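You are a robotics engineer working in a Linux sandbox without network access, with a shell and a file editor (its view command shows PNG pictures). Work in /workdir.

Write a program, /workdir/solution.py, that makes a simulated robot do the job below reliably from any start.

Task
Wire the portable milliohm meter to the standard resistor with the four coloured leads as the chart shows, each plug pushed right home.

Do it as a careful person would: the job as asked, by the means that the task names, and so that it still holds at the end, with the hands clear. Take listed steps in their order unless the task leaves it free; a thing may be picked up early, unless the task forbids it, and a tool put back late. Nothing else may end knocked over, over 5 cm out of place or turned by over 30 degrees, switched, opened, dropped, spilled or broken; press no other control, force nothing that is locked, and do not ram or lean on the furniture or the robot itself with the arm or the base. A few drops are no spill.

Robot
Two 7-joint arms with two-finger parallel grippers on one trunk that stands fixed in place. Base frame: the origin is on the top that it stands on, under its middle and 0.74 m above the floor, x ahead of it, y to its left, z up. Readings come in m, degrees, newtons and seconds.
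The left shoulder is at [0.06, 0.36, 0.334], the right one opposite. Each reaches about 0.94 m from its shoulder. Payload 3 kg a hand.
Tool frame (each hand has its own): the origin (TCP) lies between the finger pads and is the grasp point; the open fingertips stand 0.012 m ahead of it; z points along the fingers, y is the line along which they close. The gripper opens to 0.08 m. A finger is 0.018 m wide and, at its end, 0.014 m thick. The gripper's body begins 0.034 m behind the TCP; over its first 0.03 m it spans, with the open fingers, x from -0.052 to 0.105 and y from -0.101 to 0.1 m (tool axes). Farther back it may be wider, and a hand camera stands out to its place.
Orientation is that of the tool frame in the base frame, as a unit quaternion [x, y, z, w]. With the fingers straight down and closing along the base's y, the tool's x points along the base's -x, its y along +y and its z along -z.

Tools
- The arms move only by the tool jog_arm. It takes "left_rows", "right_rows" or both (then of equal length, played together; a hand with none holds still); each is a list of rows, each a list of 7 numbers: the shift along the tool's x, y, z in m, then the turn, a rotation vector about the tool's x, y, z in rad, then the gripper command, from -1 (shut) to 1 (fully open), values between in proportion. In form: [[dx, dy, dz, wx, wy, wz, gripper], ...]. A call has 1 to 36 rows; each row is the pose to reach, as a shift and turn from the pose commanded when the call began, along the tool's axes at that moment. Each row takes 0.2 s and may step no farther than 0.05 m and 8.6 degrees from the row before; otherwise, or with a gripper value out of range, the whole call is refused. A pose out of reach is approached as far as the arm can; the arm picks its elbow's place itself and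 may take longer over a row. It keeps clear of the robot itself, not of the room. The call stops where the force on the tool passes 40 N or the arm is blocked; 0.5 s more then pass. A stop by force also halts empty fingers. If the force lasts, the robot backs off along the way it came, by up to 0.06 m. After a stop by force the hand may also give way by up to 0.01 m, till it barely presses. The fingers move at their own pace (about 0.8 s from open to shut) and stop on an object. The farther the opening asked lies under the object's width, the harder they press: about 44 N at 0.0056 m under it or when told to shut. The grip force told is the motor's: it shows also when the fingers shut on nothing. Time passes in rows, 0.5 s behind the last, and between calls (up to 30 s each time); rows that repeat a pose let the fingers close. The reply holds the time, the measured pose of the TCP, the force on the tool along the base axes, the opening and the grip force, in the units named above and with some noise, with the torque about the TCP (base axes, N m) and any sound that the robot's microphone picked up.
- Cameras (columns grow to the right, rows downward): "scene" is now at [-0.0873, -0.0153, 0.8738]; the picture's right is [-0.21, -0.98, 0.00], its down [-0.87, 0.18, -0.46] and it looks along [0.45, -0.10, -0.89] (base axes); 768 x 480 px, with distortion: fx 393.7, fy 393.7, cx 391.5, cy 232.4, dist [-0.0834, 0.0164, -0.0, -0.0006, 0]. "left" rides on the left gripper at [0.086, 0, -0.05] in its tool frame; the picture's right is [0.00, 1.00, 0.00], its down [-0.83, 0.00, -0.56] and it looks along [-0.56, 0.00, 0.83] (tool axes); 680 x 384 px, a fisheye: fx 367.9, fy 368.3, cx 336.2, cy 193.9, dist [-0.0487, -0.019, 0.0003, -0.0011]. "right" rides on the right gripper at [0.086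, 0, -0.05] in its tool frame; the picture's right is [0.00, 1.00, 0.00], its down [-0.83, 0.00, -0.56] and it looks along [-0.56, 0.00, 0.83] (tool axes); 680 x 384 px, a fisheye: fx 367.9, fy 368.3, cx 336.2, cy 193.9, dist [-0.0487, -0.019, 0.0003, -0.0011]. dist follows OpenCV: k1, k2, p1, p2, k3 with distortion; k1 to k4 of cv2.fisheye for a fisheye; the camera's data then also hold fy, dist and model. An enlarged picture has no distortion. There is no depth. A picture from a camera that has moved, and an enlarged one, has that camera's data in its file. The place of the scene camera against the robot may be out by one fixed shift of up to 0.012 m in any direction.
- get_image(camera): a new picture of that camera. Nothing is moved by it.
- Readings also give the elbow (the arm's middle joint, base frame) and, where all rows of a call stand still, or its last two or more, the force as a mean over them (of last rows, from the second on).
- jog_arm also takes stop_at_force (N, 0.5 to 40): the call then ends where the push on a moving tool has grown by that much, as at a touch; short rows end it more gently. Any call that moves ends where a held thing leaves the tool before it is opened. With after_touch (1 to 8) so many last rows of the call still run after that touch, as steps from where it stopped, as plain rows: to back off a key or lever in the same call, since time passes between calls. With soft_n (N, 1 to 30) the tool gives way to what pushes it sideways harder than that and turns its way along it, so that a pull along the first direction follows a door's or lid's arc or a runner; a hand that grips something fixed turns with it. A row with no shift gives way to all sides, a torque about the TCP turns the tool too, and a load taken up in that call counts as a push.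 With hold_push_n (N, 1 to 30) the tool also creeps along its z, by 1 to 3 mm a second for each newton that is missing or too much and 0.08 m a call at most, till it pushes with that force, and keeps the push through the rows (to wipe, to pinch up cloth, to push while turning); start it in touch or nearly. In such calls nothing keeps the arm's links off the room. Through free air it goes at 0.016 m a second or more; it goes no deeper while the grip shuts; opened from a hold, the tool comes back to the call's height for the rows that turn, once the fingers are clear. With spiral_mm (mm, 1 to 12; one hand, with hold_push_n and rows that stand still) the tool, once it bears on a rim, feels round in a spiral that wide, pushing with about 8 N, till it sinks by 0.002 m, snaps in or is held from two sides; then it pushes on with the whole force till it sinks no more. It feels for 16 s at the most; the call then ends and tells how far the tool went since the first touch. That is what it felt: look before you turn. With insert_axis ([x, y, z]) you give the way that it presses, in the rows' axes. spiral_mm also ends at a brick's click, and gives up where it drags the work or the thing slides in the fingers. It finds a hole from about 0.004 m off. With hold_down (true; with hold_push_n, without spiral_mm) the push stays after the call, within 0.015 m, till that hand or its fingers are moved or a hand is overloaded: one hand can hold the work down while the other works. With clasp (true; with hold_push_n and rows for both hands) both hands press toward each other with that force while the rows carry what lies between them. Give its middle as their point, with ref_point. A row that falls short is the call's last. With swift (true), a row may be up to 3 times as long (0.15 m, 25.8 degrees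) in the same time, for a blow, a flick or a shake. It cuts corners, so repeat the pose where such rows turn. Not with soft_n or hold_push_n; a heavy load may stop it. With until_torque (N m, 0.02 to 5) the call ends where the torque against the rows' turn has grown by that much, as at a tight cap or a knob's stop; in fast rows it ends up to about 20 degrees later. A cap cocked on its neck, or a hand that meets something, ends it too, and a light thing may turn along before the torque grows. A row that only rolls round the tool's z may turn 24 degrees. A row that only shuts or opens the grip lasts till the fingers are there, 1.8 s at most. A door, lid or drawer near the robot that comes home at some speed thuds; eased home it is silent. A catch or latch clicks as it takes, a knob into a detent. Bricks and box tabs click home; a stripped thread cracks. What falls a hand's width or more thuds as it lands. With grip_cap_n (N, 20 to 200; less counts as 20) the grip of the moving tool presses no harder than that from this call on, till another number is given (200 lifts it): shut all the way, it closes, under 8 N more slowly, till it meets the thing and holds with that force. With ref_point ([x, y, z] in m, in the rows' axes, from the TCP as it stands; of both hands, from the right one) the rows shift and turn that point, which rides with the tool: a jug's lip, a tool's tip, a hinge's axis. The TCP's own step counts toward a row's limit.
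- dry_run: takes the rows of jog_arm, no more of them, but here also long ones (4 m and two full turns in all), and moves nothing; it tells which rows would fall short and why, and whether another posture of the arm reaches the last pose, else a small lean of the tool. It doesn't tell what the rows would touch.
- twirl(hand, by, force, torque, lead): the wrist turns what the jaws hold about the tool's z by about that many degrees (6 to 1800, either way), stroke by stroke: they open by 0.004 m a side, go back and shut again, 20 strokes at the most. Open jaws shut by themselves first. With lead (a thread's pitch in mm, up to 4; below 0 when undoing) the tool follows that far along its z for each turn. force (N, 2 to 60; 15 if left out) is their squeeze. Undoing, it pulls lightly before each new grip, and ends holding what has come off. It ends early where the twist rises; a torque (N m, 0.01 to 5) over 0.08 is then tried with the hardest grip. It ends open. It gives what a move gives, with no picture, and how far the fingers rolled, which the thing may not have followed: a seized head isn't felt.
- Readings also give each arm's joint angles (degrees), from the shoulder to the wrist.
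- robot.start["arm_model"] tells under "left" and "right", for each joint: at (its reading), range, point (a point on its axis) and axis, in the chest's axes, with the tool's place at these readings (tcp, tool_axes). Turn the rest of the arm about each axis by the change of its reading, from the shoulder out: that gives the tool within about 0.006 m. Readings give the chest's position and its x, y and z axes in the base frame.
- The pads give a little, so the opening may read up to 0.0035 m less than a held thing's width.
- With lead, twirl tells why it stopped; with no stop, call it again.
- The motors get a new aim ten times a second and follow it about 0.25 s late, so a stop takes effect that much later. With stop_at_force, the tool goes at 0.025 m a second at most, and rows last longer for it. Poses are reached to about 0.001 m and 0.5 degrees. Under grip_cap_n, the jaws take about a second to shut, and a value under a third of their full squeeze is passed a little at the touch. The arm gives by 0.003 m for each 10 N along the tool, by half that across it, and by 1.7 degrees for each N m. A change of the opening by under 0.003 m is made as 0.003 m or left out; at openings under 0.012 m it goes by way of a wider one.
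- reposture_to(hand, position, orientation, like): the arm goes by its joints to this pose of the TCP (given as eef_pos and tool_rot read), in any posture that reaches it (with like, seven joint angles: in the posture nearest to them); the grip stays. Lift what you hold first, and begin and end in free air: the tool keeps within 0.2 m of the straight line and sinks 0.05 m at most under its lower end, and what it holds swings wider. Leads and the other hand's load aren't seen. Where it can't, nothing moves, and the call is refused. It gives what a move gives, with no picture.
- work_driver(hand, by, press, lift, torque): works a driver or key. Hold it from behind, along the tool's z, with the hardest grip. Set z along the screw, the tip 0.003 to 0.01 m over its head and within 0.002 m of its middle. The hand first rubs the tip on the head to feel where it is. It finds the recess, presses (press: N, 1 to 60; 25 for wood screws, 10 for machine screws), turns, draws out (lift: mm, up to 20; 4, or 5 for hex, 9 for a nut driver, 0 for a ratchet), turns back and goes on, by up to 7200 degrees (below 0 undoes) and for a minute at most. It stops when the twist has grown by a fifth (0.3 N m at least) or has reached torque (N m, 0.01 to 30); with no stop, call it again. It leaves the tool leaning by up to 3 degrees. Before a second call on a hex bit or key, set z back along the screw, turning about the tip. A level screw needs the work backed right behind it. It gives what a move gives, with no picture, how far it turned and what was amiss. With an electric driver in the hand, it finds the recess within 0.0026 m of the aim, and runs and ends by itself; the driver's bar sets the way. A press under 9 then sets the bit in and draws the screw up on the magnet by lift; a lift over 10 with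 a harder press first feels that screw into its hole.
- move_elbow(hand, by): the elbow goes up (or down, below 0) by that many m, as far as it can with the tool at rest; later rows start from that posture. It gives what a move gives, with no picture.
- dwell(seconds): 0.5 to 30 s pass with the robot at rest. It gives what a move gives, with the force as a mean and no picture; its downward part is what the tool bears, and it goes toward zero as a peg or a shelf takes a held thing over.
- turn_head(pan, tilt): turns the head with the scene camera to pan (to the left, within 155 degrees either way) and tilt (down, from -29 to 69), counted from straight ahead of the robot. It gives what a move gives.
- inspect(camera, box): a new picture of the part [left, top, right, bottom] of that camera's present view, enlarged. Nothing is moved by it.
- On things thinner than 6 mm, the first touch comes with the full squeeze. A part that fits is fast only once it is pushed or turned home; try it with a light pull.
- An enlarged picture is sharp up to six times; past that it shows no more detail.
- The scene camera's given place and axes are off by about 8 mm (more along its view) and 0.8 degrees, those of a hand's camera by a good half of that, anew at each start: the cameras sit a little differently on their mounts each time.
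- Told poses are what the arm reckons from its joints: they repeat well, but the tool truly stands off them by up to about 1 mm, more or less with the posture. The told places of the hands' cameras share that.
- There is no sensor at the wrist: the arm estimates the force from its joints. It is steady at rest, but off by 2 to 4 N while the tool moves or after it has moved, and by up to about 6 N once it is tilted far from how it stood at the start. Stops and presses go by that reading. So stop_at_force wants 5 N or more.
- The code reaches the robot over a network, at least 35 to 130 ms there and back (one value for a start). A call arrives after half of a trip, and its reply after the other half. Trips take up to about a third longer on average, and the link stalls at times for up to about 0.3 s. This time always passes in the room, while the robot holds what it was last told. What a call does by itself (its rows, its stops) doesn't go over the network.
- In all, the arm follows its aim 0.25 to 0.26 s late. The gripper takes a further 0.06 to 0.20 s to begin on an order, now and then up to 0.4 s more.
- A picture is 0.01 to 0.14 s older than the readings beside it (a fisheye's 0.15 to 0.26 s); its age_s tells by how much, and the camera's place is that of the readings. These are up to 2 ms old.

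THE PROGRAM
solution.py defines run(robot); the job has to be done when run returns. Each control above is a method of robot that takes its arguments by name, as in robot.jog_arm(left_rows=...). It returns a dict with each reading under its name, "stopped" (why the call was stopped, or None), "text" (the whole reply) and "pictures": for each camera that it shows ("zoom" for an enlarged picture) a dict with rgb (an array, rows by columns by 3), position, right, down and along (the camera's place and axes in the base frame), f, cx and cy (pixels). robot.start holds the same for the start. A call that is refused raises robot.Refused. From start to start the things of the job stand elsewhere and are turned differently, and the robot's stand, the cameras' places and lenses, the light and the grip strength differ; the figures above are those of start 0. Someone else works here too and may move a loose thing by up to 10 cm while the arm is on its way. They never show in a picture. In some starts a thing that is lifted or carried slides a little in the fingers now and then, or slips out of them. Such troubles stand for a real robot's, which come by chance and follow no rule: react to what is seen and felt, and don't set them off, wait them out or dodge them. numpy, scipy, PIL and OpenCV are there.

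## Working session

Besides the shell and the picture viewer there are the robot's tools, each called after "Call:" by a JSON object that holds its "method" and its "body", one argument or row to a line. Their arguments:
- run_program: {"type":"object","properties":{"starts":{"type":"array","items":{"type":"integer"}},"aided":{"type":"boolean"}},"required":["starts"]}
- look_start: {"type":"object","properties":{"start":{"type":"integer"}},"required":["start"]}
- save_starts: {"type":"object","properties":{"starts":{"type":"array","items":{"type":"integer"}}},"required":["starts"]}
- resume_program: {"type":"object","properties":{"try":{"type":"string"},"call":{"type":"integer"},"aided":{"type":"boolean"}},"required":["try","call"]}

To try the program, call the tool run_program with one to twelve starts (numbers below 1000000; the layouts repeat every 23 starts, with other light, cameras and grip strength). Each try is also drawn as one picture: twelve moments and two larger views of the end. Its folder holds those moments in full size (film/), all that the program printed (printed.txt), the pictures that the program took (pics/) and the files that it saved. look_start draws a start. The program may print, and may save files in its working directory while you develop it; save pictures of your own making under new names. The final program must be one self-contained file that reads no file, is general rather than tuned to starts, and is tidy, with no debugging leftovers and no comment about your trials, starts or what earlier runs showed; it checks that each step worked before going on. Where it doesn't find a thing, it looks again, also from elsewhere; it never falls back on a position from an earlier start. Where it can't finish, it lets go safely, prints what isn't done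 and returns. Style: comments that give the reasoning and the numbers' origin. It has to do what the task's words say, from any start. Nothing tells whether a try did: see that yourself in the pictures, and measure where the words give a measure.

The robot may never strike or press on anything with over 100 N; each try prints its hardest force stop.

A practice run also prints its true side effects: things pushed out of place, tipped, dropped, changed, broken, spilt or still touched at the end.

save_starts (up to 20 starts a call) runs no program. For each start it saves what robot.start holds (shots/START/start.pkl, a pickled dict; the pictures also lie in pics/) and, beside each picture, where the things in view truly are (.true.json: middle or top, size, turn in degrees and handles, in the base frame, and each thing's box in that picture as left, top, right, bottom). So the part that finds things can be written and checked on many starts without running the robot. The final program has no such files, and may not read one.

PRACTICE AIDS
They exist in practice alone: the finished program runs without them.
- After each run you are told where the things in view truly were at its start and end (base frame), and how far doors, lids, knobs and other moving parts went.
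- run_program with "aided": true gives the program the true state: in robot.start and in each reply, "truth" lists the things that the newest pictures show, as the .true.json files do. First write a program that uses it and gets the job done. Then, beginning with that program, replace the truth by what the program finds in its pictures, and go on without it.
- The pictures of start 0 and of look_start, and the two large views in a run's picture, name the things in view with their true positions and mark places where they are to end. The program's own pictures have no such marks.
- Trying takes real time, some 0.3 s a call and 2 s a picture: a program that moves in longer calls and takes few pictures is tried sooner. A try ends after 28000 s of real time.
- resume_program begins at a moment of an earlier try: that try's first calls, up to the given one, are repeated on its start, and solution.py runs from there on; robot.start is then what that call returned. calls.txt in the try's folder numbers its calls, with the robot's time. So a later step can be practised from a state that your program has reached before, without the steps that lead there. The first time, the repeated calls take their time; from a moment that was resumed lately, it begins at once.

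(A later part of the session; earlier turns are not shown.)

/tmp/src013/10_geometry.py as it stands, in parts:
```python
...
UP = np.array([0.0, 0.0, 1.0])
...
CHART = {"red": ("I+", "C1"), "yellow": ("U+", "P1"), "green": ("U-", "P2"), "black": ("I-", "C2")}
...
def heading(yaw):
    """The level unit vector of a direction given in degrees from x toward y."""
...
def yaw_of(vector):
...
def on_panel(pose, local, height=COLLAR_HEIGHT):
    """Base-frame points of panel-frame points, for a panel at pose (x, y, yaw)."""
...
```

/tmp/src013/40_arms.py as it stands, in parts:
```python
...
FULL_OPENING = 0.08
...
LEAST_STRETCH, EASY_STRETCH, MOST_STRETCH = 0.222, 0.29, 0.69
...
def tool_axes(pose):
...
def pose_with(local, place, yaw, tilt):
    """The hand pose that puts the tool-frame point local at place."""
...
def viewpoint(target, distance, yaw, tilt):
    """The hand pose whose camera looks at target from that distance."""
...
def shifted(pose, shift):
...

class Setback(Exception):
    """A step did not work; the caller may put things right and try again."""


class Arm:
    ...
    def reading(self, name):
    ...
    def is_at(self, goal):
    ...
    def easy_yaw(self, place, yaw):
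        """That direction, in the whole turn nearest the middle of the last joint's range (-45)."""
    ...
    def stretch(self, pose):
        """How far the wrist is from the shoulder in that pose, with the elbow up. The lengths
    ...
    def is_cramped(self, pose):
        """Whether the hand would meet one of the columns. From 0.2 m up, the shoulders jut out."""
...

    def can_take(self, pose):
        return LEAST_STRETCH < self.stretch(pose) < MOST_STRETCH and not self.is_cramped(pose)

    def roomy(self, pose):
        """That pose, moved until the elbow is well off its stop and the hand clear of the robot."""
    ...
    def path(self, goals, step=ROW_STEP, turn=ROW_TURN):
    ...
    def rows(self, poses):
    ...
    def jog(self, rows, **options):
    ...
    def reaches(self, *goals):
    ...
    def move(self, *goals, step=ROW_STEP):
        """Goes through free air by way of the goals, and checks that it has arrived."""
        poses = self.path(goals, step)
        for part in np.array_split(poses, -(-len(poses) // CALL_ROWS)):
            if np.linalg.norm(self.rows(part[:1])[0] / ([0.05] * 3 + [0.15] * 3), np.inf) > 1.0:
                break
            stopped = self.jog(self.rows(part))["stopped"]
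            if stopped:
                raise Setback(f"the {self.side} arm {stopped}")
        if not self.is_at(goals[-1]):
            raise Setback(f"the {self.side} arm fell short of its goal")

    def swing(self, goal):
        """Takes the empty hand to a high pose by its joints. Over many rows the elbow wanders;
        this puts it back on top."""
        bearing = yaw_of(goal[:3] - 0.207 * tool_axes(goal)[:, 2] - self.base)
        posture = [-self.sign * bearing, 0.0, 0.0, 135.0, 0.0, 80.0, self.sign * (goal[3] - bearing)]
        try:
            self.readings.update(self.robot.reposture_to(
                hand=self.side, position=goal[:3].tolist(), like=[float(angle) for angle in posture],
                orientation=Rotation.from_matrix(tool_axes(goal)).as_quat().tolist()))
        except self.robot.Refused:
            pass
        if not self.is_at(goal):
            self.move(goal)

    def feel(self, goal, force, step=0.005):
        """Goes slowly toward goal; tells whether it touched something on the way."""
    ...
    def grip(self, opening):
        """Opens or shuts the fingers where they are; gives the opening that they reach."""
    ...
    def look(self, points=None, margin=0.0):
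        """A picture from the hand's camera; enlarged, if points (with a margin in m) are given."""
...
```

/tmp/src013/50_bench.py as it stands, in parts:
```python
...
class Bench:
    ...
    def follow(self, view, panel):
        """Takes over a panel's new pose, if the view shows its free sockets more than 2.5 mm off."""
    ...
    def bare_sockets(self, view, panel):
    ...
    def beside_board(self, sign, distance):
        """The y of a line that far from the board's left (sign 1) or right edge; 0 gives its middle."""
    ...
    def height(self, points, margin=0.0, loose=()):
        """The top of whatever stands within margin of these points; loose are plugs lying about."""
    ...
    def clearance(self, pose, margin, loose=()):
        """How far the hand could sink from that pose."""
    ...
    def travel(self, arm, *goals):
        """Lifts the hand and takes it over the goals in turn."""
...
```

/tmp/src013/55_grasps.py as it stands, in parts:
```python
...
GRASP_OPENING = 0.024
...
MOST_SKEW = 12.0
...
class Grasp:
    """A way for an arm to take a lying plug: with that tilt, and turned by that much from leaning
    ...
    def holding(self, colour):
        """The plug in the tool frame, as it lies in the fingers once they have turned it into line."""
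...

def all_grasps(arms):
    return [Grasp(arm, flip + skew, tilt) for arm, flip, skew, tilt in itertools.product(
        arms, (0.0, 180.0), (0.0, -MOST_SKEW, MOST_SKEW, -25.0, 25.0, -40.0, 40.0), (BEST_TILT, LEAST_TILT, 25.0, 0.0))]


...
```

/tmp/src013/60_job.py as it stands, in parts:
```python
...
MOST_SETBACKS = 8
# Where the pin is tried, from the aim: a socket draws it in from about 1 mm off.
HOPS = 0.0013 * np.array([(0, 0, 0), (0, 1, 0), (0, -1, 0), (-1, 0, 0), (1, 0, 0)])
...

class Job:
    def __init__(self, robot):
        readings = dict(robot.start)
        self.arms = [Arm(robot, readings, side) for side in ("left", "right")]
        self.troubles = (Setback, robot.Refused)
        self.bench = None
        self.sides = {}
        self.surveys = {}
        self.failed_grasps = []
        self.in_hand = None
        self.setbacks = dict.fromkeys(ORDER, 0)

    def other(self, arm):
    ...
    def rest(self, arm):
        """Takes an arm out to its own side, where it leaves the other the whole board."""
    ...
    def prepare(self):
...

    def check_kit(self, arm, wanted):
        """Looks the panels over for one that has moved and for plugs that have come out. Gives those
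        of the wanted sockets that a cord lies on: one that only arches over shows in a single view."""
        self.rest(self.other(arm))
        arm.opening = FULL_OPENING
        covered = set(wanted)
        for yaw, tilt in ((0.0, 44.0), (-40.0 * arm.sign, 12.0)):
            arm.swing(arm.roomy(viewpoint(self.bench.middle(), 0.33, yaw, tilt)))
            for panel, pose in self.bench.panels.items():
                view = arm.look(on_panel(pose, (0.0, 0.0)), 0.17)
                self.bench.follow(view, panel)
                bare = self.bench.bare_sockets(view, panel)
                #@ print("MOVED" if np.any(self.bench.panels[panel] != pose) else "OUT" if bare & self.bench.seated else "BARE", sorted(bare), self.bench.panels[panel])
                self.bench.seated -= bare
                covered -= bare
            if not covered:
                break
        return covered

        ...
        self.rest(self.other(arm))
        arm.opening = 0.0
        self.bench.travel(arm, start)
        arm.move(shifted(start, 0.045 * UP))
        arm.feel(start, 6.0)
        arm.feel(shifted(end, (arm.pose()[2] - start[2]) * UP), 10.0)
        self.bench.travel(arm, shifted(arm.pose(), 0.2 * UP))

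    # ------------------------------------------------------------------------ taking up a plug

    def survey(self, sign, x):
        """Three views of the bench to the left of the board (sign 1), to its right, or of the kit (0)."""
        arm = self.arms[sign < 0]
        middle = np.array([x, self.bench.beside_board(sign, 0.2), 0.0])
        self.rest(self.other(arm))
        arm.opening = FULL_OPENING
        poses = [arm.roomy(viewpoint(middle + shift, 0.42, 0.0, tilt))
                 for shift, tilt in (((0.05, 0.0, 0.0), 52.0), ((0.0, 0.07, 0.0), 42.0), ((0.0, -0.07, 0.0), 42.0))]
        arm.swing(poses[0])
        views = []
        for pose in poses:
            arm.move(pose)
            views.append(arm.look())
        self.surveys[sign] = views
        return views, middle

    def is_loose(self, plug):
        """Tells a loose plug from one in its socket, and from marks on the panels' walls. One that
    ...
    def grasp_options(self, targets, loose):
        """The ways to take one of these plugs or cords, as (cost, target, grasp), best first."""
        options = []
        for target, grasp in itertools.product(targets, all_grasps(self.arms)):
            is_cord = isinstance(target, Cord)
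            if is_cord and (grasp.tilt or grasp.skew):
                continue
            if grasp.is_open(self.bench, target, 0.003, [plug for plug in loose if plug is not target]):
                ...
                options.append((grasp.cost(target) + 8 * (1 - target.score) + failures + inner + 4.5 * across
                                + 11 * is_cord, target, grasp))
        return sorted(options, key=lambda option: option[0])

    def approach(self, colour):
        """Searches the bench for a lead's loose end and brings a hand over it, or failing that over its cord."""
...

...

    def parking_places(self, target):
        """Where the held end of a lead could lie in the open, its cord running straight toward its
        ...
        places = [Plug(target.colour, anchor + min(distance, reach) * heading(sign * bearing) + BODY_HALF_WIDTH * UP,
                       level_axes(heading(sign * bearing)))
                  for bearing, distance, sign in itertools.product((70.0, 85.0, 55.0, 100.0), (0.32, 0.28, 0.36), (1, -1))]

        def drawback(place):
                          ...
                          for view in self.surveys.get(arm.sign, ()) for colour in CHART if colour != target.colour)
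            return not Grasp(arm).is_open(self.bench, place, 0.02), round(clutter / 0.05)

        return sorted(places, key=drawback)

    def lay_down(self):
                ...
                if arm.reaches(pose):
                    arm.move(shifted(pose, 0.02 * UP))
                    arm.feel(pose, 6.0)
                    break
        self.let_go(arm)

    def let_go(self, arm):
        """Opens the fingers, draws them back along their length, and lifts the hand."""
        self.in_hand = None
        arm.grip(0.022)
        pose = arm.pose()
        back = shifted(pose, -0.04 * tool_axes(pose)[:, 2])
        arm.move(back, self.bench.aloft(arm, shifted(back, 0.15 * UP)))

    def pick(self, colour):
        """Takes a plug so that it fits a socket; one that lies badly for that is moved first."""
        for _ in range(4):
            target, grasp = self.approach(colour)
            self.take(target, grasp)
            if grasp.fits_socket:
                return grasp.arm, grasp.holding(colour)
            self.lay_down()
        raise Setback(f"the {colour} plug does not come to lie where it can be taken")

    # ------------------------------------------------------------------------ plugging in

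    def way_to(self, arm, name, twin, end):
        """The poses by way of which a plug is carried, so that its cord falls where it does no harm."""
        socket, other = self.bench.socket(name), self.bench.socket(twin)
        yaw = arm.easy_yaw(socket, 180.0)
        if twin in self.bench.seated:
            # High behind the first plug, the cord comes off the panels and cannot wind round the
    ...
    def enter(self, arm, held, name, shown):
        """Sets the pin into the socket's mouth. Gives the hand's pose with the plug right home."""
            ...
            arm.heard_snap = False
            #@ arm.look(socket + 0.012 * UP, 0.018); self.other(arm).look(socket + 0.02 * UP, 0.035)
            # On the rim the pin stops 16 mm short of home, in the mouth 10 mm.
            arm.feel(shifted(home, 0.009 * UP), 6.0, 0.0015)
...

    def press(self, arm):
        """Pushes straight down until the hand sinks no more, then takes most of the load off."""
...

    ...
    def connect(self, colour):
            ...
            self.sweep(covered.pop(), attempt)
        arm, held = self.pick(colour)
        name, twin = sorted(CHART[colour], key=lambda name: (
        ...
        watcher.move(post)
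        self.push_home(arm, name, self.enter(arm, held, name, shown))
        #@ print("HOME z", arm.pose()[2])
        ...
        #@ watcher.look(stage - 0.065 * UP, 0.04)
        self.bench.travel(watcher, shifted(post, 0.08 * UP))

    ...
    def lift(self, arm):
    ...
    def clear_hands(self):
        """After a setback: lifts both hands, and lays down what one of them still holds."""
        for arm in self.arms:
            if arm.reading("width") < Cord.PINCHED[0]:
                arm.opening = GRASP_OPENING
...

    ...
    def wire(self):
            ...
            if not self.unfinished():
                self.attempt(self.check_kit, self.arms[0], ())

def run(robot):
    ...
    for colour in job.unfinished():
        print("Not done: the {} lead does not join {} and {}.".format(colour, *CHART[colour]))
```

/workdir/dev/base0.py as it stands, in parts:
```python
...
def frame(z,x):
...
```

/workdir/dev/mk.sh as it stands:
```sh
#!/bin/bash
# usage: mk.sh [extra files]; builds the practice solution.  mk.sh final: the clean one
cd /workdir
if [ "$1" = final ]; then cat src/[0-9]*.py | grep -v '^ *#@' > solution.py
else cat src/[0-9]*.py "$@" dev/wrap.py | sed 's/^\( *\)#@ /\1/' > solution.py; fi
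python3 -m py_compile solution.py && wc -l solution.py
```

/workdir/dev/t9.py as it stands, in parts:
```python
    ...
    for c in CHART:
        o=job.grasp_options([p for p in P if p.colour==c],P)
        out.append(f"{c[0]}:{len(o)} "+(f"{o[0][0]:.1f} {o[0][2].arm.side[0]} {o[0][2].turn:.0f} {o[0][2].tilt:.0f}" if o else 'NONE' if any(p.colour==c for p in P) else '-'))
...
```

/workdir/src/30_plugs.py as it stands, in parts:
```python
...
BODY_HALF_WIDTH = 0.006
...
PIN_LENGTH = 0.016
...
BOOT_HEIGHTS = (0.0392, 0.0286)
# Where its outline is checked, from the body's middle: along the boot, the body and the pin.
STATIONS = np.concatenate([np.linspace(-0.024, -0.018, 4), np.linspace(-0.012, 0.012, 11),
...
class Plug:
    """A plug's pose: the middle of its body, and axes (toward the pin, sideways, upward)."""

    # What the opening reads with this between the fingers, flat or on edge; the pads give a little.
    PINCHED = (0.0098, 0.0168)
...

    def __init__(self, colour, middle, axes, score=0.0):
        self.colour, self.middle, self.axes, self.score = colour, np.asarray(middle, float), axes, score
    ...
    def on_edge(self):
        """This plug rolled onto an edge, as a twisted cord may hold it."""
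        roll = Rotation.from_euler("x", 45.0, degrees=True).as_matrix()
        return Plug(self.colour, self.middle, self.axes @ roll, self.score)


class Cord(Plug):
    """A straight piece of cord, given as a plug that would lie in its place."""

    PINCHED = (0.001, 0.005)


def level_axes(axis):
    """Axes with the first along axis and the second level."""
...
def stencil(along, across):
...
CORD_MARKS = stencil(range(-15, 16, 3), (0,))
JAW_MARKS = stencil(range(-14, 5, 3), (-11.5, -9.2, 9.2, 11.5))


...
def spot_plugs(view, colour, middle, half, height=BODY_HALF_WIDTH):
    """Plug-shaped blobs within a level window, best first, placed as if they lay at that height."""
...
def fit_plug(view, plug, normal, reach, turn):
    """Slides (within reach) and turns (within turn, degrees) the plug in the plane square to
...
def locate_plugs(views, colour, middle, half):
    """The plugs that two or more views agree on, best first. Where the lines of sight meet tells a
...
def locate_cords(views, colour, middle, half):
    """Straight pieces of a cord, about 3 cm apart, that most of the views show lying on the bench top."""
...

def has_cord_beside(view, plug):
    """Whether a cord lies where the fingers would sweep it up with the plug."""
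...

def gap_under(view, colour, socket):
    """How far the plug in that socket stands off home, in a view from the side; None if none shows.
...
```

```bash
cd /workdir && python3 - <<'E'
import re
def edit(p,*pairs):
    s=open(p).read()
    for a,b in pairs:
        if isinstance(a,tuple):
            i=s.index(a[0]); j=s.index(a[1],i) if a[1] else len(s); s=s[:i]+b+s[j:]
        else:
            assert s.count(a)==1,(p,a,s.count(a)); s=s.replace(a,b)
    open(p,'w').write(s)
open('/workdir/dev/ed.py','w').write('''def edit(p,*pairs):
    p='/workdir/src/'+p; s=open(p).read()
    for a,b in pairs:
        if isinstance(a,tuple):
            i=s.index(a[0]); j=s.index(a[1],i) if a[1] else len(s); s=s[:i]+b+s[j:]
        else:
            assert s.count(a)==1,(p,a,s.count(a)); s=s.replace(a,b)
    open(p,'w').write(s)
''')
edit('src/30_plugs.py',
 (('def has_cord_beside','def gap_under'),''),
 ('JAW_MARKS = stencil(range(-14, 5, 3), (-11.5, -9.2, 9.2, 11.5))\n',''),
 (('    # What the opening reads with this between','    def __init__'),''),
 ('''        return Plug(self.colour, self.middle, self.axes @ roll, self.score)
''','''        return Plug(self.colour, self.middle, self.axes @ roll, self.score)

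    def is_alone_in(self, opening):
        """Whether fingers that have shut to that opening hold this and no cord with it."""
        return 0.0098 < opening < WIDEST_FLAT * np.abs(self.axes[2, 1:]).sum()
'''),
 ('''    PINCHED = (0.001, 0.005)
''','''    def is_alone_in(self, opening):
        return THINNEST_CORD < opening < 0.005
'''),
 ('''# Where its outline is checked''','''# Openings as they read on a plug held by its flats and on a cord; the pads give 1 to 2 mm.
WIDEST_FLAT, THINNEST_CORD = 0.0125, 0.001
# Where its outline is checked'''),
)
edit('src/40_arms.py',
 ('''    def can_take(self, pose):
        return LEAST_STRETCH < self.stretch(pose) < MOST_STRETCH and not self.is_cramped(pose)
''','''    def bearing(self, pose):
        """The direction from the shoulder to the last joint."""
        return yaw_of(pose[:3] - 0.207 * tool_axes(pose)[:, 2] - self.base)

    def can_take(self, pose):
        # Down at the bench, the wrist meets its stops once the fingers point 35 degrees outward.
        outward = tool_axes(pose)[:, 2] @ heading(self.bearing(pose))
        return outward < 0.58 and LEAST_STRETCH < self.stretch(pose) < MOST_STRETCH and not self.is_cramped(pose)
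'''),
 ('''        bearing = yaw_of(goal[:3] - 0.207 * tool_axes(goal)[:, 2] - self.base)
''','''        bearing = self.bearing(goal)
'''),
 ('''        if not self.is_at(goals[-1]):
            raise Setback''','''        if not self.is_at(goals[-1]):
            # An arm that is stretched far takes a moment longer to arrive.
            self.readings.update(self.robot.dwell(seconds=0.5))
        if not self.is_at(goals[-1]):
            raise Setback'''),
 ('''class Setback(Exception):''','''def drawn_back(pose, distance):
    return shifted(pose, -distance * tool_axes(pose)[:, 2])


class Setback(Exception):'''),
)
edit('src/55_grasps.py',
 ('''def all_grasps(arms):''','''class Drag:
    """A way to draw a plug off an edge that leaves no room for a finger: with the shut fingertips on
    its back, in the direction way. The hand leans that way by tilt, with its camera above or below."""

    fits_socket = False
    opening = 0.0

    def __init__(self, arm, way, turn, tilt):
        self.arm, self.way, self.turn, self.tilt = arm, way, turn, tilt
        self.stroke = 0.05 * heading(way)

    def pose(self, plug):
        # Set 4 mm off its middle, fingers 18 mm wide do not jut out behind the plug.
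        place = plug.middle + 0.004 * heading(self.way) + BODY_HALF_WIDTH * UP
        return pose_with((0.0, 0.0, 0.012), place, self.arm.easy_yaw(place, self.way + self.turn), self.tilt)

    def is_open(self, bench, plug, margin, loose=()):
        poses = [shifted(self.pose(plug), share * self.stroke) for share in (0.0, 0.5, 1.0)]
        # The plug has to end with room for the open fingers all round.
        return (bench.height(plug.middle + self.stroke, 0.035) < plug.middle[2]
                and all(self.arm.can_take(pose) and bench.clearance(pose, margin, loose) > 0.0 for pose in poses))

    def cost(self, plug):
        return 8.0 + abs(plug.axis @ heading(self.way))


def all_drags(arms):
    return [Drag(arm, way, turn, 0.0) for arm, way, turn in itertools.product(
        arms, np.arange(0.0, 360.0, 30.0), (0.0, 180.0))]


def all_grasps(arms):'''),
)
edit('src/60_job.py',
 (('# Where the pin is tried','class Job:'),'''# Where the pin is tried, from the aim: a socket draws it in from about 1 mm off. The aim is least
# sure along x, where the plug may also turn in the fingers.
HOPS = 0.0013 * np.array([(0.3, 0, 0), (1.3, 0, 0), (-0.8, 0, 0), (0.3, 1.2, 0), (0.3, -1.2, 0), (2.3, 0, 0)])
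# A plug takes up to about 25 N.
PUSH_FORCE = 30.0
# A plug's height is measured to about 0.4 mm; on a cord it stands 2 mm off home at least.
HOME_GAP = 0.0014
# Turns (degrees) that work a cord out from under a plug, and keep the gripper off the plugs next to it.
TWISTS = (0, 0, 0, 0, 0, 7, 14, 21, 14, 7, 0, -7, -14, -21, -14, -7, 0, 0)
# A standing plug is taken as with this tilt, so that the hand's camera stays above the panel.
REGRIP_TILT = 58.0


'''),
 ('''        self.in_hand = None
        self.setbacks''','''        self.in_hand = None
        self.not_home = set()
        self.setbacks'''),
 (('    def check_kit','    # ------------------------------------------------------------------------ taking up'),'''    def check_kit(self, arm):
        """Looks the panels over for one that has moved and for plugs that have come out."""
        self.rest(self.other(arm))
        arm.opening = FULL_OPENING
        arm.swing(arm.roomy(viewpoint(self.bench.middle(), 0.33, 0.0, 44.0)))
        for panel, pose in self.bench.panels.items():
            view = arm.look(on_panel(pose, (0.0, 0.0)), 0.17)
            self.bench.follow(view, panel)
            #@ bare = self.bench.bare_sockets(view, panel); print("MOVED" if np.any(self.bench.panels[panel] != pose) else "OUT" if bare & self.bench.seated else "BARE", sorted(bare), self.bench.panels[panel])
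            self.bench.seated -= self.bench.bare_sockets(view, panel)
        self.not_home &= self.bench.seated

'''),
 ('''        arm = self.arms[sign < 0]
        middle = np.array([x, self.bench.beside_board(sign, 0.2), 0.0])
''','''        middle = np.array([x, self.bench.beside_board(sign, 0.2), 0.0])
        arm = self.arms[int(middle[1] < 0.0)]
'''),
 ('''        for target, grasp in itertools.product(targets, all_grasps(self.arms)):
            is_cord = isinstance(target, Cord)
            if is_cord and (grasp.tilt or grasp.skew):
''','''        for target, grasp in itertools.product(targets, all_grasps(self.arms) + all_drags(self.arms)):
            is_cord = isinstance(target, Cord)
            if is_cord and (isinstance(grasp, Drag) or grasp.tilt or grasp.skew):
'''),
 (('    def approach','    def parking_places'),'''    def search(self, colour):
        """Searches the bench for a lead's loose end. Gives the ways to take it or its cord, best first."""
        areas = sorted(itertools.product((1, -1, 0), (0.31, 0.42, 0.22)),
                       key=lambda area: (area[1] != 0.31, area[0] != self.sides.get(colour)))
        options = []
        for sign, x in areas:
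            try:
                views, middle = self.survey(sign, x)
            except Setback:
                continue
            loose = [plug for any_colour in CHART for plug in locate_plugs(views, any_colour, middle, (0.28, 0.33))
                     if self.is_loose(plug)]
            # Dark corners and loops of cord score up to 0.47, plugs in plain view 0.6 and more.
            sure = {plug.colour for plug in loose if plug.score > 0.52}
            self.sides.update(dict.fromkeys(sure, sign))
            #@ print("SURVEY", sign, x, [(p.colour, p.middle.round(3).tolist(), round(yaw_of(-p.axis)), round(p.score, 2)) for p in loose])
            targets = [plug for plug in loose if plug.colour == colour] + locate_cords(views, colour, middle, (0.28, 0.33))
            options += self.grasp_options(targets, loose)
            if colour in sure and options:
                break
        return sorted(options, key=lambda option: option[0])

    def approach(self, colour):
        """Brings a hand over a lead's loose end, or failing that over its cord."""
        for _, target, grasp in self.search(colour)[:8]:
            arm, pose = grasp.arm, grasp.pose(target)
            #@ print("OPTION" if grasp.fits_socket else "TOW", type(grasp).__name__, type(target).__name__, round(_, 1), target.middle.round(3), arm.side, grasp.turn, grasp.tilt)
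            self.rest(self.other(arm))
            arm.opening = max(grasp.opening, GRASP_OPENING) + 0.006
            self.failed_grasps.append((target.middle, grasp))
            self.bench.travel(arm, pose)
            if arm.reaches(shifted(pose, 0.04 * UP), pose):
                # Not all that stands on and round the bench is known, so the hand feels its way down.
                if arm.feel(shifted(pose, 0.04 * UP), 15.0, 0.02):
                    raise Setback(f"something stands over the {colour} lead")
                return target, grasp
        raise Setback(f"the {colour} lead could not be reached")

    def look_closely(self, arm, plug):
        view = arm.look(plug.middle, 0.05)
        for near in spot_plugs(view, plug.colour, plug.middle, (0.04, 0.04), plug.middle[2]):
            if np.linalg.norm(near.middle - plug.middle) < 0.015 and near.axis @ plug.axis > 0.9:
                return max((fit_plug(view, guess, UP, 0.005, 12.0) for guess in (near, near.on_edge())),
                           key=lambda fit: fit.score)
        raise Setback(f"the {plug.colour} plug is not where it was seen")

    def take(self, target, grasp):
        arm, pose = grasp.arm, grasp.pose(target)
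        arm.opening = grasp.opening
        arm.move(shifted(pose, 0.018 * UP), step=0.01)
        arm.feel(pose, 8.0)
        # Fingers that stand on a cord stop 3 mm short, and still take the plug.
        if arm.pose()[2] > pose[2] + (0.0035 if grasp.fits_socket else 0.007):
            raise Setback(f"something is in the way at the {target.colour} lead")
        if not target.is_alone_in(arm.grip(0.0)):
            arm.grip(GRASP_OPENING)
            raise Setback(f"the fingers did not close on the {target.colour} lead alone")
        self.failed_grasps.pop()
        self.in_hand = target, grasp

    def drag(self, plug, drag):
        arm = drag.arm
        arm.grip(0.0)
        arm.move(shifted(drag.pose(plug), 0.012 * UP), step=0.01)
        arm.feel(shifted(drag.pose(plug), -0.003 * UP), 5.0, 0.001)
        arm.jog(arm.rows(arm.path([shifted(arm.pose(), drag.stroke)], 0.005)), hold_push_n=5.0)
        self.lift(arm)

'''),
 ('''                       level_axes(heading(sign * bearing)))
''','''                       level_axes(heading(sign * (bearing + 10.0))))
'''),
 ('''            return not Grasp(arm).is_open(self.bench, place, 0.02), round(clutter / 0.05)
''','''            # The cord may turn the plug a little once it is let go.
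            blocked = sum(not Grasp(arm, turn).is_open(self.bench, place, 0.02) for turn in (-MOST_SKEW, 0.0, MOST_SKEW))
            return blocked, round(clutter / 0.05)
'''),
 ('''                    arm.move(shifted(pose, 0.02 * UP))
                    arm.feel(pose, 6.0)
''','''                    if not arm.feel(shifted(pose, 0.02 * UP), 15.0, 0.02):
                        arm.feel(pose, 6.0)
'''),
 (('    def let_go','    # ------------------------------------------------------------------------ plugging in'),'''    def let_go(self, arm):
        """Opens the fingers and draws them back along their length."""
        self.in_hand = None
        arm.grip(0.022)
        arm.move(drawn_back(arm.pose(), 0.04))

    def pick(self, colour):
        """Takes a plug so that it fits a socket; one that lies badly for that is moved first.
        Gives the arm, and the plug in its tool frame."""
        for _ in range(4):
            target, grasp = self.approach(colour)
            arm = grasp.arm
            if not isinstance(target, Cord):
                target = self.look_closely(arm, target)
            if isinstance(grasp, Drag):
                self.drag(target, grasp)
                continue
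            self.take(target, grasp)
            if grasp.fits_socket:
                held = grasp.holding(colour)
                return arm, held.on_edge() if arm.reading("width") > WIDEST_FLAT else held
            self.lay_down()
        raise Setback(f"the {colour} plug does not come to lie where it can be taken")

'''),
 ('''                    break
        self.let_go(arm)
''','''                    break
        self.let_go(arm)
        self.lift(arm)
'''),
 ('''            #@ arm.look(socket + 0.012 * UP, 0.018); self.other(arm).look(socket + 0.02 * UP, 0.035)
''',''),
 (('    def press','        arm, held = self.pick(colour)'),'''    def press(self, arm, name, twist=False):
        """Pushes straight down until the hand sinks no more, then takes most of the load off."""
        pose, socket = arm.pose(), self.bench.socket(name)
        downward = (-UP @ tool_axes(pose)).tolist()
        if twist:
            pivot = (socket - pose[:3]) @ tool_axes(pose)
            arm.jog(arm.rows([pose_with(pivot, socket, pose[3] + turn, pose[4]) for turn in TWISTS]),
                    hold_push_n=0.7 * PUSH_FORCE, insert_axis=downward)
        for _ in range(4):
            before = arm.pose()[2]
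            arm.jog(np.zeros((6, 6)), hold_push_n=PUSH_FORCE, insert_axis=downward)
            if before - arm.pose()[2] < 0.0004:
                break
        # Leaning as it does, the arm gives by about 0.2 mm for each newton.
        arm.jog(arm.rows([shifted(arm.pose(), 0.00021 * max(arm.reading("contact_force")[2] - 3.0, 0.0) * UP)]))

    def push_home(self, arm, colour, name, home):
        """Presses a plug whose pin is in the socket's mouth, until it is seen to be right home."""
        if not arm.feel(shifted(home, -0.003 * UP), 12.0, 0.002) and not arm.heard_snap:
            raise Setback(f"the {colour} plug gave way in the fingers at socket {name}")
        socket = self.bench.socket(name)
        grasp = Grasp(arm, 0.0, REGRIP_TILT)
        hold = pose_with(grasp.holding(colour).tip, socket - PIN_LENGTH * UP, home[3], REGRIP_TILT - 90.0)
        for attempt in range(5):
            self.press(arm, name, twist=attempt + arm.heard_snap > 1)
            self.let_go(arm)
            arm.move(drawn_back(hold, 0.04))
            gap = gap_under(arm.look(socket + 0.024 * UP, 0.032), colour, socket)
            #@ print("GAP", gap and round(gap * 1000, 1), "snap" * arm.heard_snap)
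            if gap is None and not arm.heard_snap:
                raise Setback(f"the {colour} plug did not stay in socket {name}")
            if gap is None or gap < HOME_GAP:
                return
            # Let go, the plug has righted itself in the socket; a new grip then pushes it straight.
            arm.feel(shifted(hold, min(gap, 0.005) * UP), 10.0)
            if arm.grip(0.0) < 0.0098:
                raise Setback(f"the {colour} plug could not be taken again in socket {name}")
            self.in_hand = Plug(colour, socket, level_axes(-UP)), grasp
        # A plug that has not latched comes out freely. Pulling harder than this would lift the panel.
        if not arm.feel(shifted(arm.pose(), PIN_LENGTH * UP), 9.0, 0.001):
            raise Setback(f"the {colour} plug does not go home in socket {name}")
        self.press(arm, name, twist=True)
        self.let_go(arm)
        self.not_home.add(name)

    def connect(self, colour):
        """Puts one more plug of that lead into its socket."""
        self.check_kit(self.arms[self.sides.get(colour, 1) < 0])
'''),
 (('        self.push_home(arm, name, self.enter','        self.bench.travel(watcher, shifted(post'),'''        self.push_home(arm, colour, name, self.enter(arm, held, name, shown))
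        self.bench.seated.add(name)
        self.bench.travel(arm, shifted(arm.pose(), 0.13 * UP))
'''),
 ('< Cord.PINCHED[0]:','< THINNEST_CORD:'),
 ('self.attempt(self.check_kit, self.arms[0], ())','self.attempt(self.check_kit, self.arms[1])'),
 ('''        print("Not done: the {} lead does not join {} and {}.".format(colour, *CHART[colour]))
''','''        print("Not done: the {} lead does not join {} and {}.".format(colour, *CHART[colour]))
    for name in sorted(job.not_home):
        print(f"Not done: the plug in socket {name} was not seen to be right home.")
'''),
 ('''                                + 11 * is_cord, target, grasp))
        return sorted(options, key=lambda option: option[0])
''','''                                + 11 * is_cord, target, grasp))
        return options
'''),
 ('as (cost, target, grasp), best first."""','as (cost, target, grasp)."""'),
)
E
cat > dev/e9.py <<'E'

def run(robot):
    job=Job(robot); job.prepare()
    def show(c): 
        print('TRUE',[(t['centre'],t.get('yaw'),t.get('tilt')) for t in robot.truth if t['name'].startswith(c+' ban')])
    old=job.grasp_options
    for colour,kind in (('red',Drag),('yellow',Cord),('black',Cord),('green',Drag)):
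        job.sides[colour]=1 if colour in ('red','yellow') else -1
        job.grasp_options=lambda t,l: [o for o in old(t,l) if isinstance(o[1],kind) or isinstance(o[2],kind)]
        try:
            t,g=job.approach(colour); g.arm.look(t.middle,0.06); show(colour)
            if kind is Drag:
                t=job.look_closely(g.arm,t); print('WAY',g.way); job.drag(t,g)
            else:
                job.take(t,g); job.lay_down()
            g.arm.look(); show(colour)
        except Setback as e: print('Setback',e); job.clear_hands()
E
bash dev/mk.sh dev/e9.py; sed -i 's/for c in CHART:\n        o=job/&/; s/o=job.grasp_options(\[p for p in P if p.colour==c\],P)/o=sorted(job.grasp_options([p for p in P if p.colour==c],P),key=lambda o:o[0])/' dev/t9.py; cd dev; python3 t9.py v | cut -c1-200 | head -60
```

```text
1466 solution.py
0 [0.317 0.05 ] r:75 0.0 l 0 50 | y:110 0.0 l 0 50 | g:17 0.0 r 0 50 | b:9 0.6 r 0 50 0.5
     yellow [(33, 7, 39), (18, 2, 35), (18, -6, 21), (29, -12, 21)] park [0.39 0.37] 4 posts [(-70, False), (-80, False)] cramped [False, False]
     green [(34, -20, 39), (18, -14, 35), (18, -4, 21), (28, 3, 21)] park [ 0.4 -0.5] 9 posts [(80, False), (80, False)] cramped [False, False]
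     black [(40, -20, 39), (18, -15, 35), (18, -7, 21), (28, -2, 21)] park [ 0.46 -0.5 ] 12 posts [(90, False), (80, False)] cramped [False, False]
     red [(33, 12, 39), (18, 6, 35), (18, -5, 21), (35, -12, 21)] park [0.39 0.42] 8 posts [(-70, False), (-90, False)] cramped [False, False]
1 no board
2 [0.317 0.05 ] r:21 0.0 l 0 50 | y:3 2.3 l 0 43 | g:95 0.0 r 0 50 | b:0 - 0.3
3 no board
4 [ 0.317 -0.05 ] r:39 0.0 l 0 50 | y:21 0.8 l 0 50 | g:134 0.0 r 0 50 | b:18 1.0 r 0 50 0.5
     yellow [(33, -3, 39), (18, -8, 35), (18, -16, 21), (29, -22, 21)] park [0.39 0.27] 6 posts [(-80, False), (-80, False)] cramped [False, False]
     green [(34, -30, 39), (20, -24, 35), (19, -12, 21), (28, -7, 21)] park [ 0.4 -0.6] 11 posts [(80, False), (80, False)] cramped [False, False]
     black [(40, -30, 39), (20, -25, 35), (20, -14, 21), (28, -12, 21)] park [ 0.46 -0.6 ] 12 posts [(90, False), (80, False)] cramped [False, False]
     red [(33, 2, 39), (18, -4, 35), (18, -15, 21), (35, -22, 21)] park [0.39 0.32] 10 posts [(-70, False), (-90, False)] cramped [False, False]
5 [ 0.267 -0.1  ] r:118 0.0 l 0 50 | y:3 9.1 l -25 50 | g:106 0.0 r 0 50 | b:28 1.0 r 0 50 0.6
     yellow [(28, -8, 39), (13, -13, 35), (19, -21, 21), (24, -27, 21)] park [0.34 0.22] 6 posts [(-70, False), (-80, False)] cramped [False, False]
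     green [(29, -35, 39), (20, -26, 35), (17, -9, 21), (23, -12, 21)] park [ 0.33 -0.61] 11 posts [(80, False), (70, False)] cramped [False, False]
     black [(35, -35, 39), (21, -27, 35), (18, -11, 21), (23, -17, 21)] park [ 0.41 -0.65] 12 posts [(90, False), (70, False)] cramped [False, False]
     red [(28, -3, 39), (13, -9, 35), (19, -20, 21), (30, -27, 21)] park [0.34 0.27] 10 posts [(-70, False), (-90, False)] cramped [False, False]
6 [0.317 0.   ] r:22 0.2 l 0 50 | y:72 0.0 l 0 50 | g:111 0.0 r 0 50 | b:24 0.0 r 0 50 0.6
     yellow [(33, 2, 39), (18, -3, 35), (18, -11, 21), (29, -17, 21)] park [0.39 0.32] 5 posts [(-80, False), (-80, False)] cramped [False, False]
     green [(34, -25, 39), (19, -19, 35), (18, -9, 21), (28, -2, 21)] park [ 0.4  -0.55] 9 posts [(80, False), (80, False)] cramped [False, False]
     black [(40, -25, 39), (19, -20, 35), (18, -11, 21), (28, -7, 21)] park [ 0.46 -0.55] 12 posts [(90, False), (80, False)] cramped [False, False]
     red [(33, 7, 39), (18, 1, 35), (18, -10, 21), (35, -17, 21)] park [0.39 0.37] 9 posts [(-70, False), (-90, False)] cramped [False, False]
7 [ 0.267 -0.1  ] r:6 3.1 l -12 50 | y:74 0.0 l 0 50 | g:115 0.0 r 0 50 | b:32 0.0 r 0 50 0.5
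8 no board
9 no board
10 no board
11 [0.317 0.05 ] r:65 0.0 l 0 50 | y:20 0.0 l 0 50 | g:85 0.0 r 0 50 | b:10 0.3 r 0 50 0.5
12 no board
13 no board
14 no board
15 [0.317 0.   ] r:17 0.5 l 0 50 | y:28 0.0 l 0 50 | g:46 0.0 r 0 50 | b:33 0.0 r 0 50 0.3
16 no board
17 no board
18 no board
19 [ 0.267 -0.1  ] r:110 0.0 l 0 50 | y:34 0.1 l 0 50 | g:117 0.0 r 0 50 | b:30 0.0 r 0 50 0.7
20 [0.317 0.05 ] r:37 0.0 l 0 50 | y:56 0.0 l 0 50 | g:0 - | b:28 0.0 r 0 50 0.3
21 [ 0.267 -0.1  ] r:46 0.7 l 0 50 | y:11 1.5 l 0 50 | g:71 0.0 r 0 50 | b:36 0.0 r 0 50 0.4
22 [0.317 0.05 ] r:21 0.0 l 0 50 | y:48 0.0 l 0 50 | g:106 0.0 r 0 50 | b:66 0.0 r 0 50 0.7
[-0.0003  0.      0.0146] [[ 0.6428  0.      0.766 ]
 [ 0.     -1.      0.    ]
 [ 0.766   0.     -0.6428]] 40.0
```

Call:
{"method": "run_program", "body": {
  "starts": [2,4,5],
  "aided": true
}}

```text
start 2: the program ran to its end; ended at 253 s after 159 calls; force stops 0; side effects: none; picture: runs/021_start2/film.png
truly, at the start (base frame, m): yellow test lead middle [0.309, 0.474, 0.003]; yellow banana plug middle [0.185, 0.383, 0.006], turned -61.0 degrees; red test lead middle [0.403, 0.435, 0.003]; red banana plug middle [0.248, 0.429, 0.006], turned -80.0 degrees; red banana plug middle [0.255, 0.389, 0.006], turned -80.0 degrees; black test lead middle [0.307, -0.356, 0.003]; green test lead middle [0.469, -0.553, 0.003]; green banana plug middle [0.317, -0.522, 0.006], turned -94.0 degrees; green banana plug middle [0.314, -0.562, 0.006], turned -94.0 degrees; wiring chart middle [0.639, 0.0, 0.133], turned -90.0 degrees; portable milliohm meter middle [0.317, 0.05, 0.04], turned -90.0 degrees; notebook middle [0.635, 0.405, 0.007], turned 2.0 degrees; four-wire kit board middle [0.372, -0.04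, 0.006], turned -90.0 degrees; standard resistor middle [0.317, -0.16, 0.04], turned -90.0 degrees; tumble drum middle [0.95, -0.371, 0.231], turned to 0.0 degrees (shut 0.0, open 360.0)
truly, at the end (base frame, m): yellow test lead middle [0.449, 0.389, 0.021]; yellow banana plug middle [0.352, 0.385, 0.01], turned 67.0 degrees; yellow banana plug middle [0.281, 0.411, 0.006], turned 52.0 degrees; red test lead middle [0.405, 0.433, 0.003]; red banana plug middle [0.248, 0.433, 0.006], turned -86.0 degrees; red banana plug middle [0.258, 0.389, 0.006], turned -84.0 degrees; black test lead middle [0.434, -0.424, 0.01]; black banana plug middle [0.285, -0.346, 0.008], turned -18.0 degrees; black banana plug middle [0.337, -0.372, 0.014], turned 95.0 degrees; green test lead middle [0.469, -0.548, 0.003]; green banana plug middle [0.318, -0.51, 0.006], turned -96.0 degrees; green banana plug middle [0.314, -0.547, 0.006], turned -96.0 degrees; standard resistor middle [0.317, -0.16, 0.04], turned -90.0 degrees
truly, parts that move: tumble drum turns from 0 (shut) to 360 (open) degrees: 0 at the start, -3.1 to 0 on the way, -3.1 at the end

start 4: the program ran to its end; ended at 264 s after 171 calls; force stops 0; side effects: kelvin yellow lead is still touched; picture: runs/021_start4/film.png
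truly, at the start (base frame, m): yellow test lead middle [0.292, 0.245, 0.003]; yellow banana plug middle [0.141, 0.274, 0.006], turned -93.0 degrees; yellow banana plug middle [0.139, 0.234, 0.006], turned -93.0 degrees; red test lead middle [0.395, 0.311, 0.003]; red banana plug middle [0.24, 0.303, 0.006], turned -79.0 degrees; red banana plug middle [0.247, 0.264, 0.006], turned -79.0 degrees; black test lead middle [0.355, -0.609, 0.003]; black banana plug middle [0.228, -0.52, 0.006], turned -114.0 degrees; black banana plug middle [0.211, -0.555, 0.006], turned -116.0 degrees; green test lead middle [0.439, -0.593, 0.004]; green banana plug middle [0.283, -0.621, 0.006], turned -71.0 degrees; green banana plug middle [0.303, -0.657, 0.006], turned -80.0 degrees; wiring chart middle [0.639, -0.1, 0.133], turned -90.0 degrees; standard resistor middle [0.317, -0.26, 0.04], turned -90.0 degrees; portable milliohm meter middle [0.317, -0.05, 0.04], turned -90.0 degrees; four-wire kit board middle [0.372, -0.14, 0.006], turned -90.0 degrees
truly, at the end (base frame, m): yellow test lead middle [0.162, 0.702, 0.262]; yellow banana plug middle [0.153, 0.675, 0.121], turned 49.0 degrees; yellow banana plug middle [0.18, 0.712, 0.101], turned 69.0 degrees; red test lead middle [0.397, 0.314, 0.003]; red banana plug middle [0.244, 0.315, 0.006], turned -83.0 degrees; red banana plug middle [0.245, 0.272, 0.006], turned -81.0 degrees; black test lead middle [0.462, -0.578, 0.013]; black banana plug middle [0.292, -0.554, 0.006], turned 45.0 degrees; black banana plug middle [0.374, -0.599, 0.007], turned -91.0 degrees; green test lead middle [0.419, -0.485, 0.004]; green banana plug middle [0.4, -0.633, 0.006], turned 0.0 degrees; green banana plug middle [0.412, -0.641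, 0.007], turned -2.0 degrees; standard resistor middle [0.317, -0.26, 0.04], turned -90.0 degrees
truly, parts that move: tumble drum turns from 0 (shut) to 360 (open) degrees: -4.1 at the start, -4.7 to -4.1 on the way, -4.7 at the end

start 5: the program ran to its end; ended at 270 s after 183 calls; force stops 0; side effects: kelvin chart on the floor; picture: runs/021_start5/film.png
truly, at the start (base frame, m): yellow test lead middle [0.235, 0.277, 0.003]; yellow banana plug middle [0.093, 0.215, 0.006], turned -59.0 degrees; yellow banana plug middle [0.114, 0.18, 0.006], turned -59.0 degrees; red test lead middle [0.41, 0.195, 0.003]; red banana plug middle [0.28, 0.254, 0.006], turned -84.0 degrees; red banana plug middle [0.284, 0.214, 0.006], turned -84.0 degrees; black test lead middle [0.331, -0.59, 0.003]; black banana plug middle [0.178, -0.561, 0.006], turned -93.0 degrees; black banana plug middle [0.176, -0.601, 0.006], turned -93.0 degrees; green test lead middle [0.41, -0.679, 0.003]; green banana plug middle [0.262, -0.634, 0.006], turned -99.0 degrees; green banana plug middle [0.255, -0.673, 0.006], turned -99.0 degrees; wiring chart middle [0.591, -0.157, 0.133], turned -89.0 degrees; standard resistor middle [0.267, -0.31, 0.04], turned -90.0 degrees; four-wire kit board middle [0.322, -0.19, 0.006], turned -90.0 degrees; portable milliohm meter middle [0.267, -0.1, 0.04], turned -90.0 degrees
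truly, at the end (base frame, m): yellow test lead middle [0.305, 0.231, 0.007]; yellow banana plug middle [0.152, 0.256, 0.006], turned 88.0 degrees; yellow banana plug middle [0.166, 0.16, 0.006], turned 111.0 degrees; red test lead middle [0.406, 0.204, 0.003]; red banana plug middle [0.273, 0.269, 0.006], turned -85.0 degrees; red banana plug middle [0.279, 0.221, 0.006], turned -84.0 degrees; black test lead middle [0.331, -0.586, 0.003]; black banana plug middle [0.178, -0.561, 0.006], turned -93.0 degrees; black banana plug middle [0.177, -0.601, 0.006], turned -84.0 degrees; green test lead middle [0.411, -0.672, 0.003]; green banana plug middle [0.268, -0.603, 0.006], turned -106.0 degrees; green banana plug middle [0.255, -0.668, 0.006], turned -100.0 degrees; standard resistor middle [0.267, -0.31, 0.04], turned -90.0 degrees
truly, parts that move: tumble drum turns from 0 (shut) to 360 (open) degrees: 0 at the start, -7.9 to 0 on the way, -7.9 at the end; drum hatch turns from 0 (shut) to 110 (open) degrees: 0 at the start, 0 to 0 on the way, -0 at the end
```

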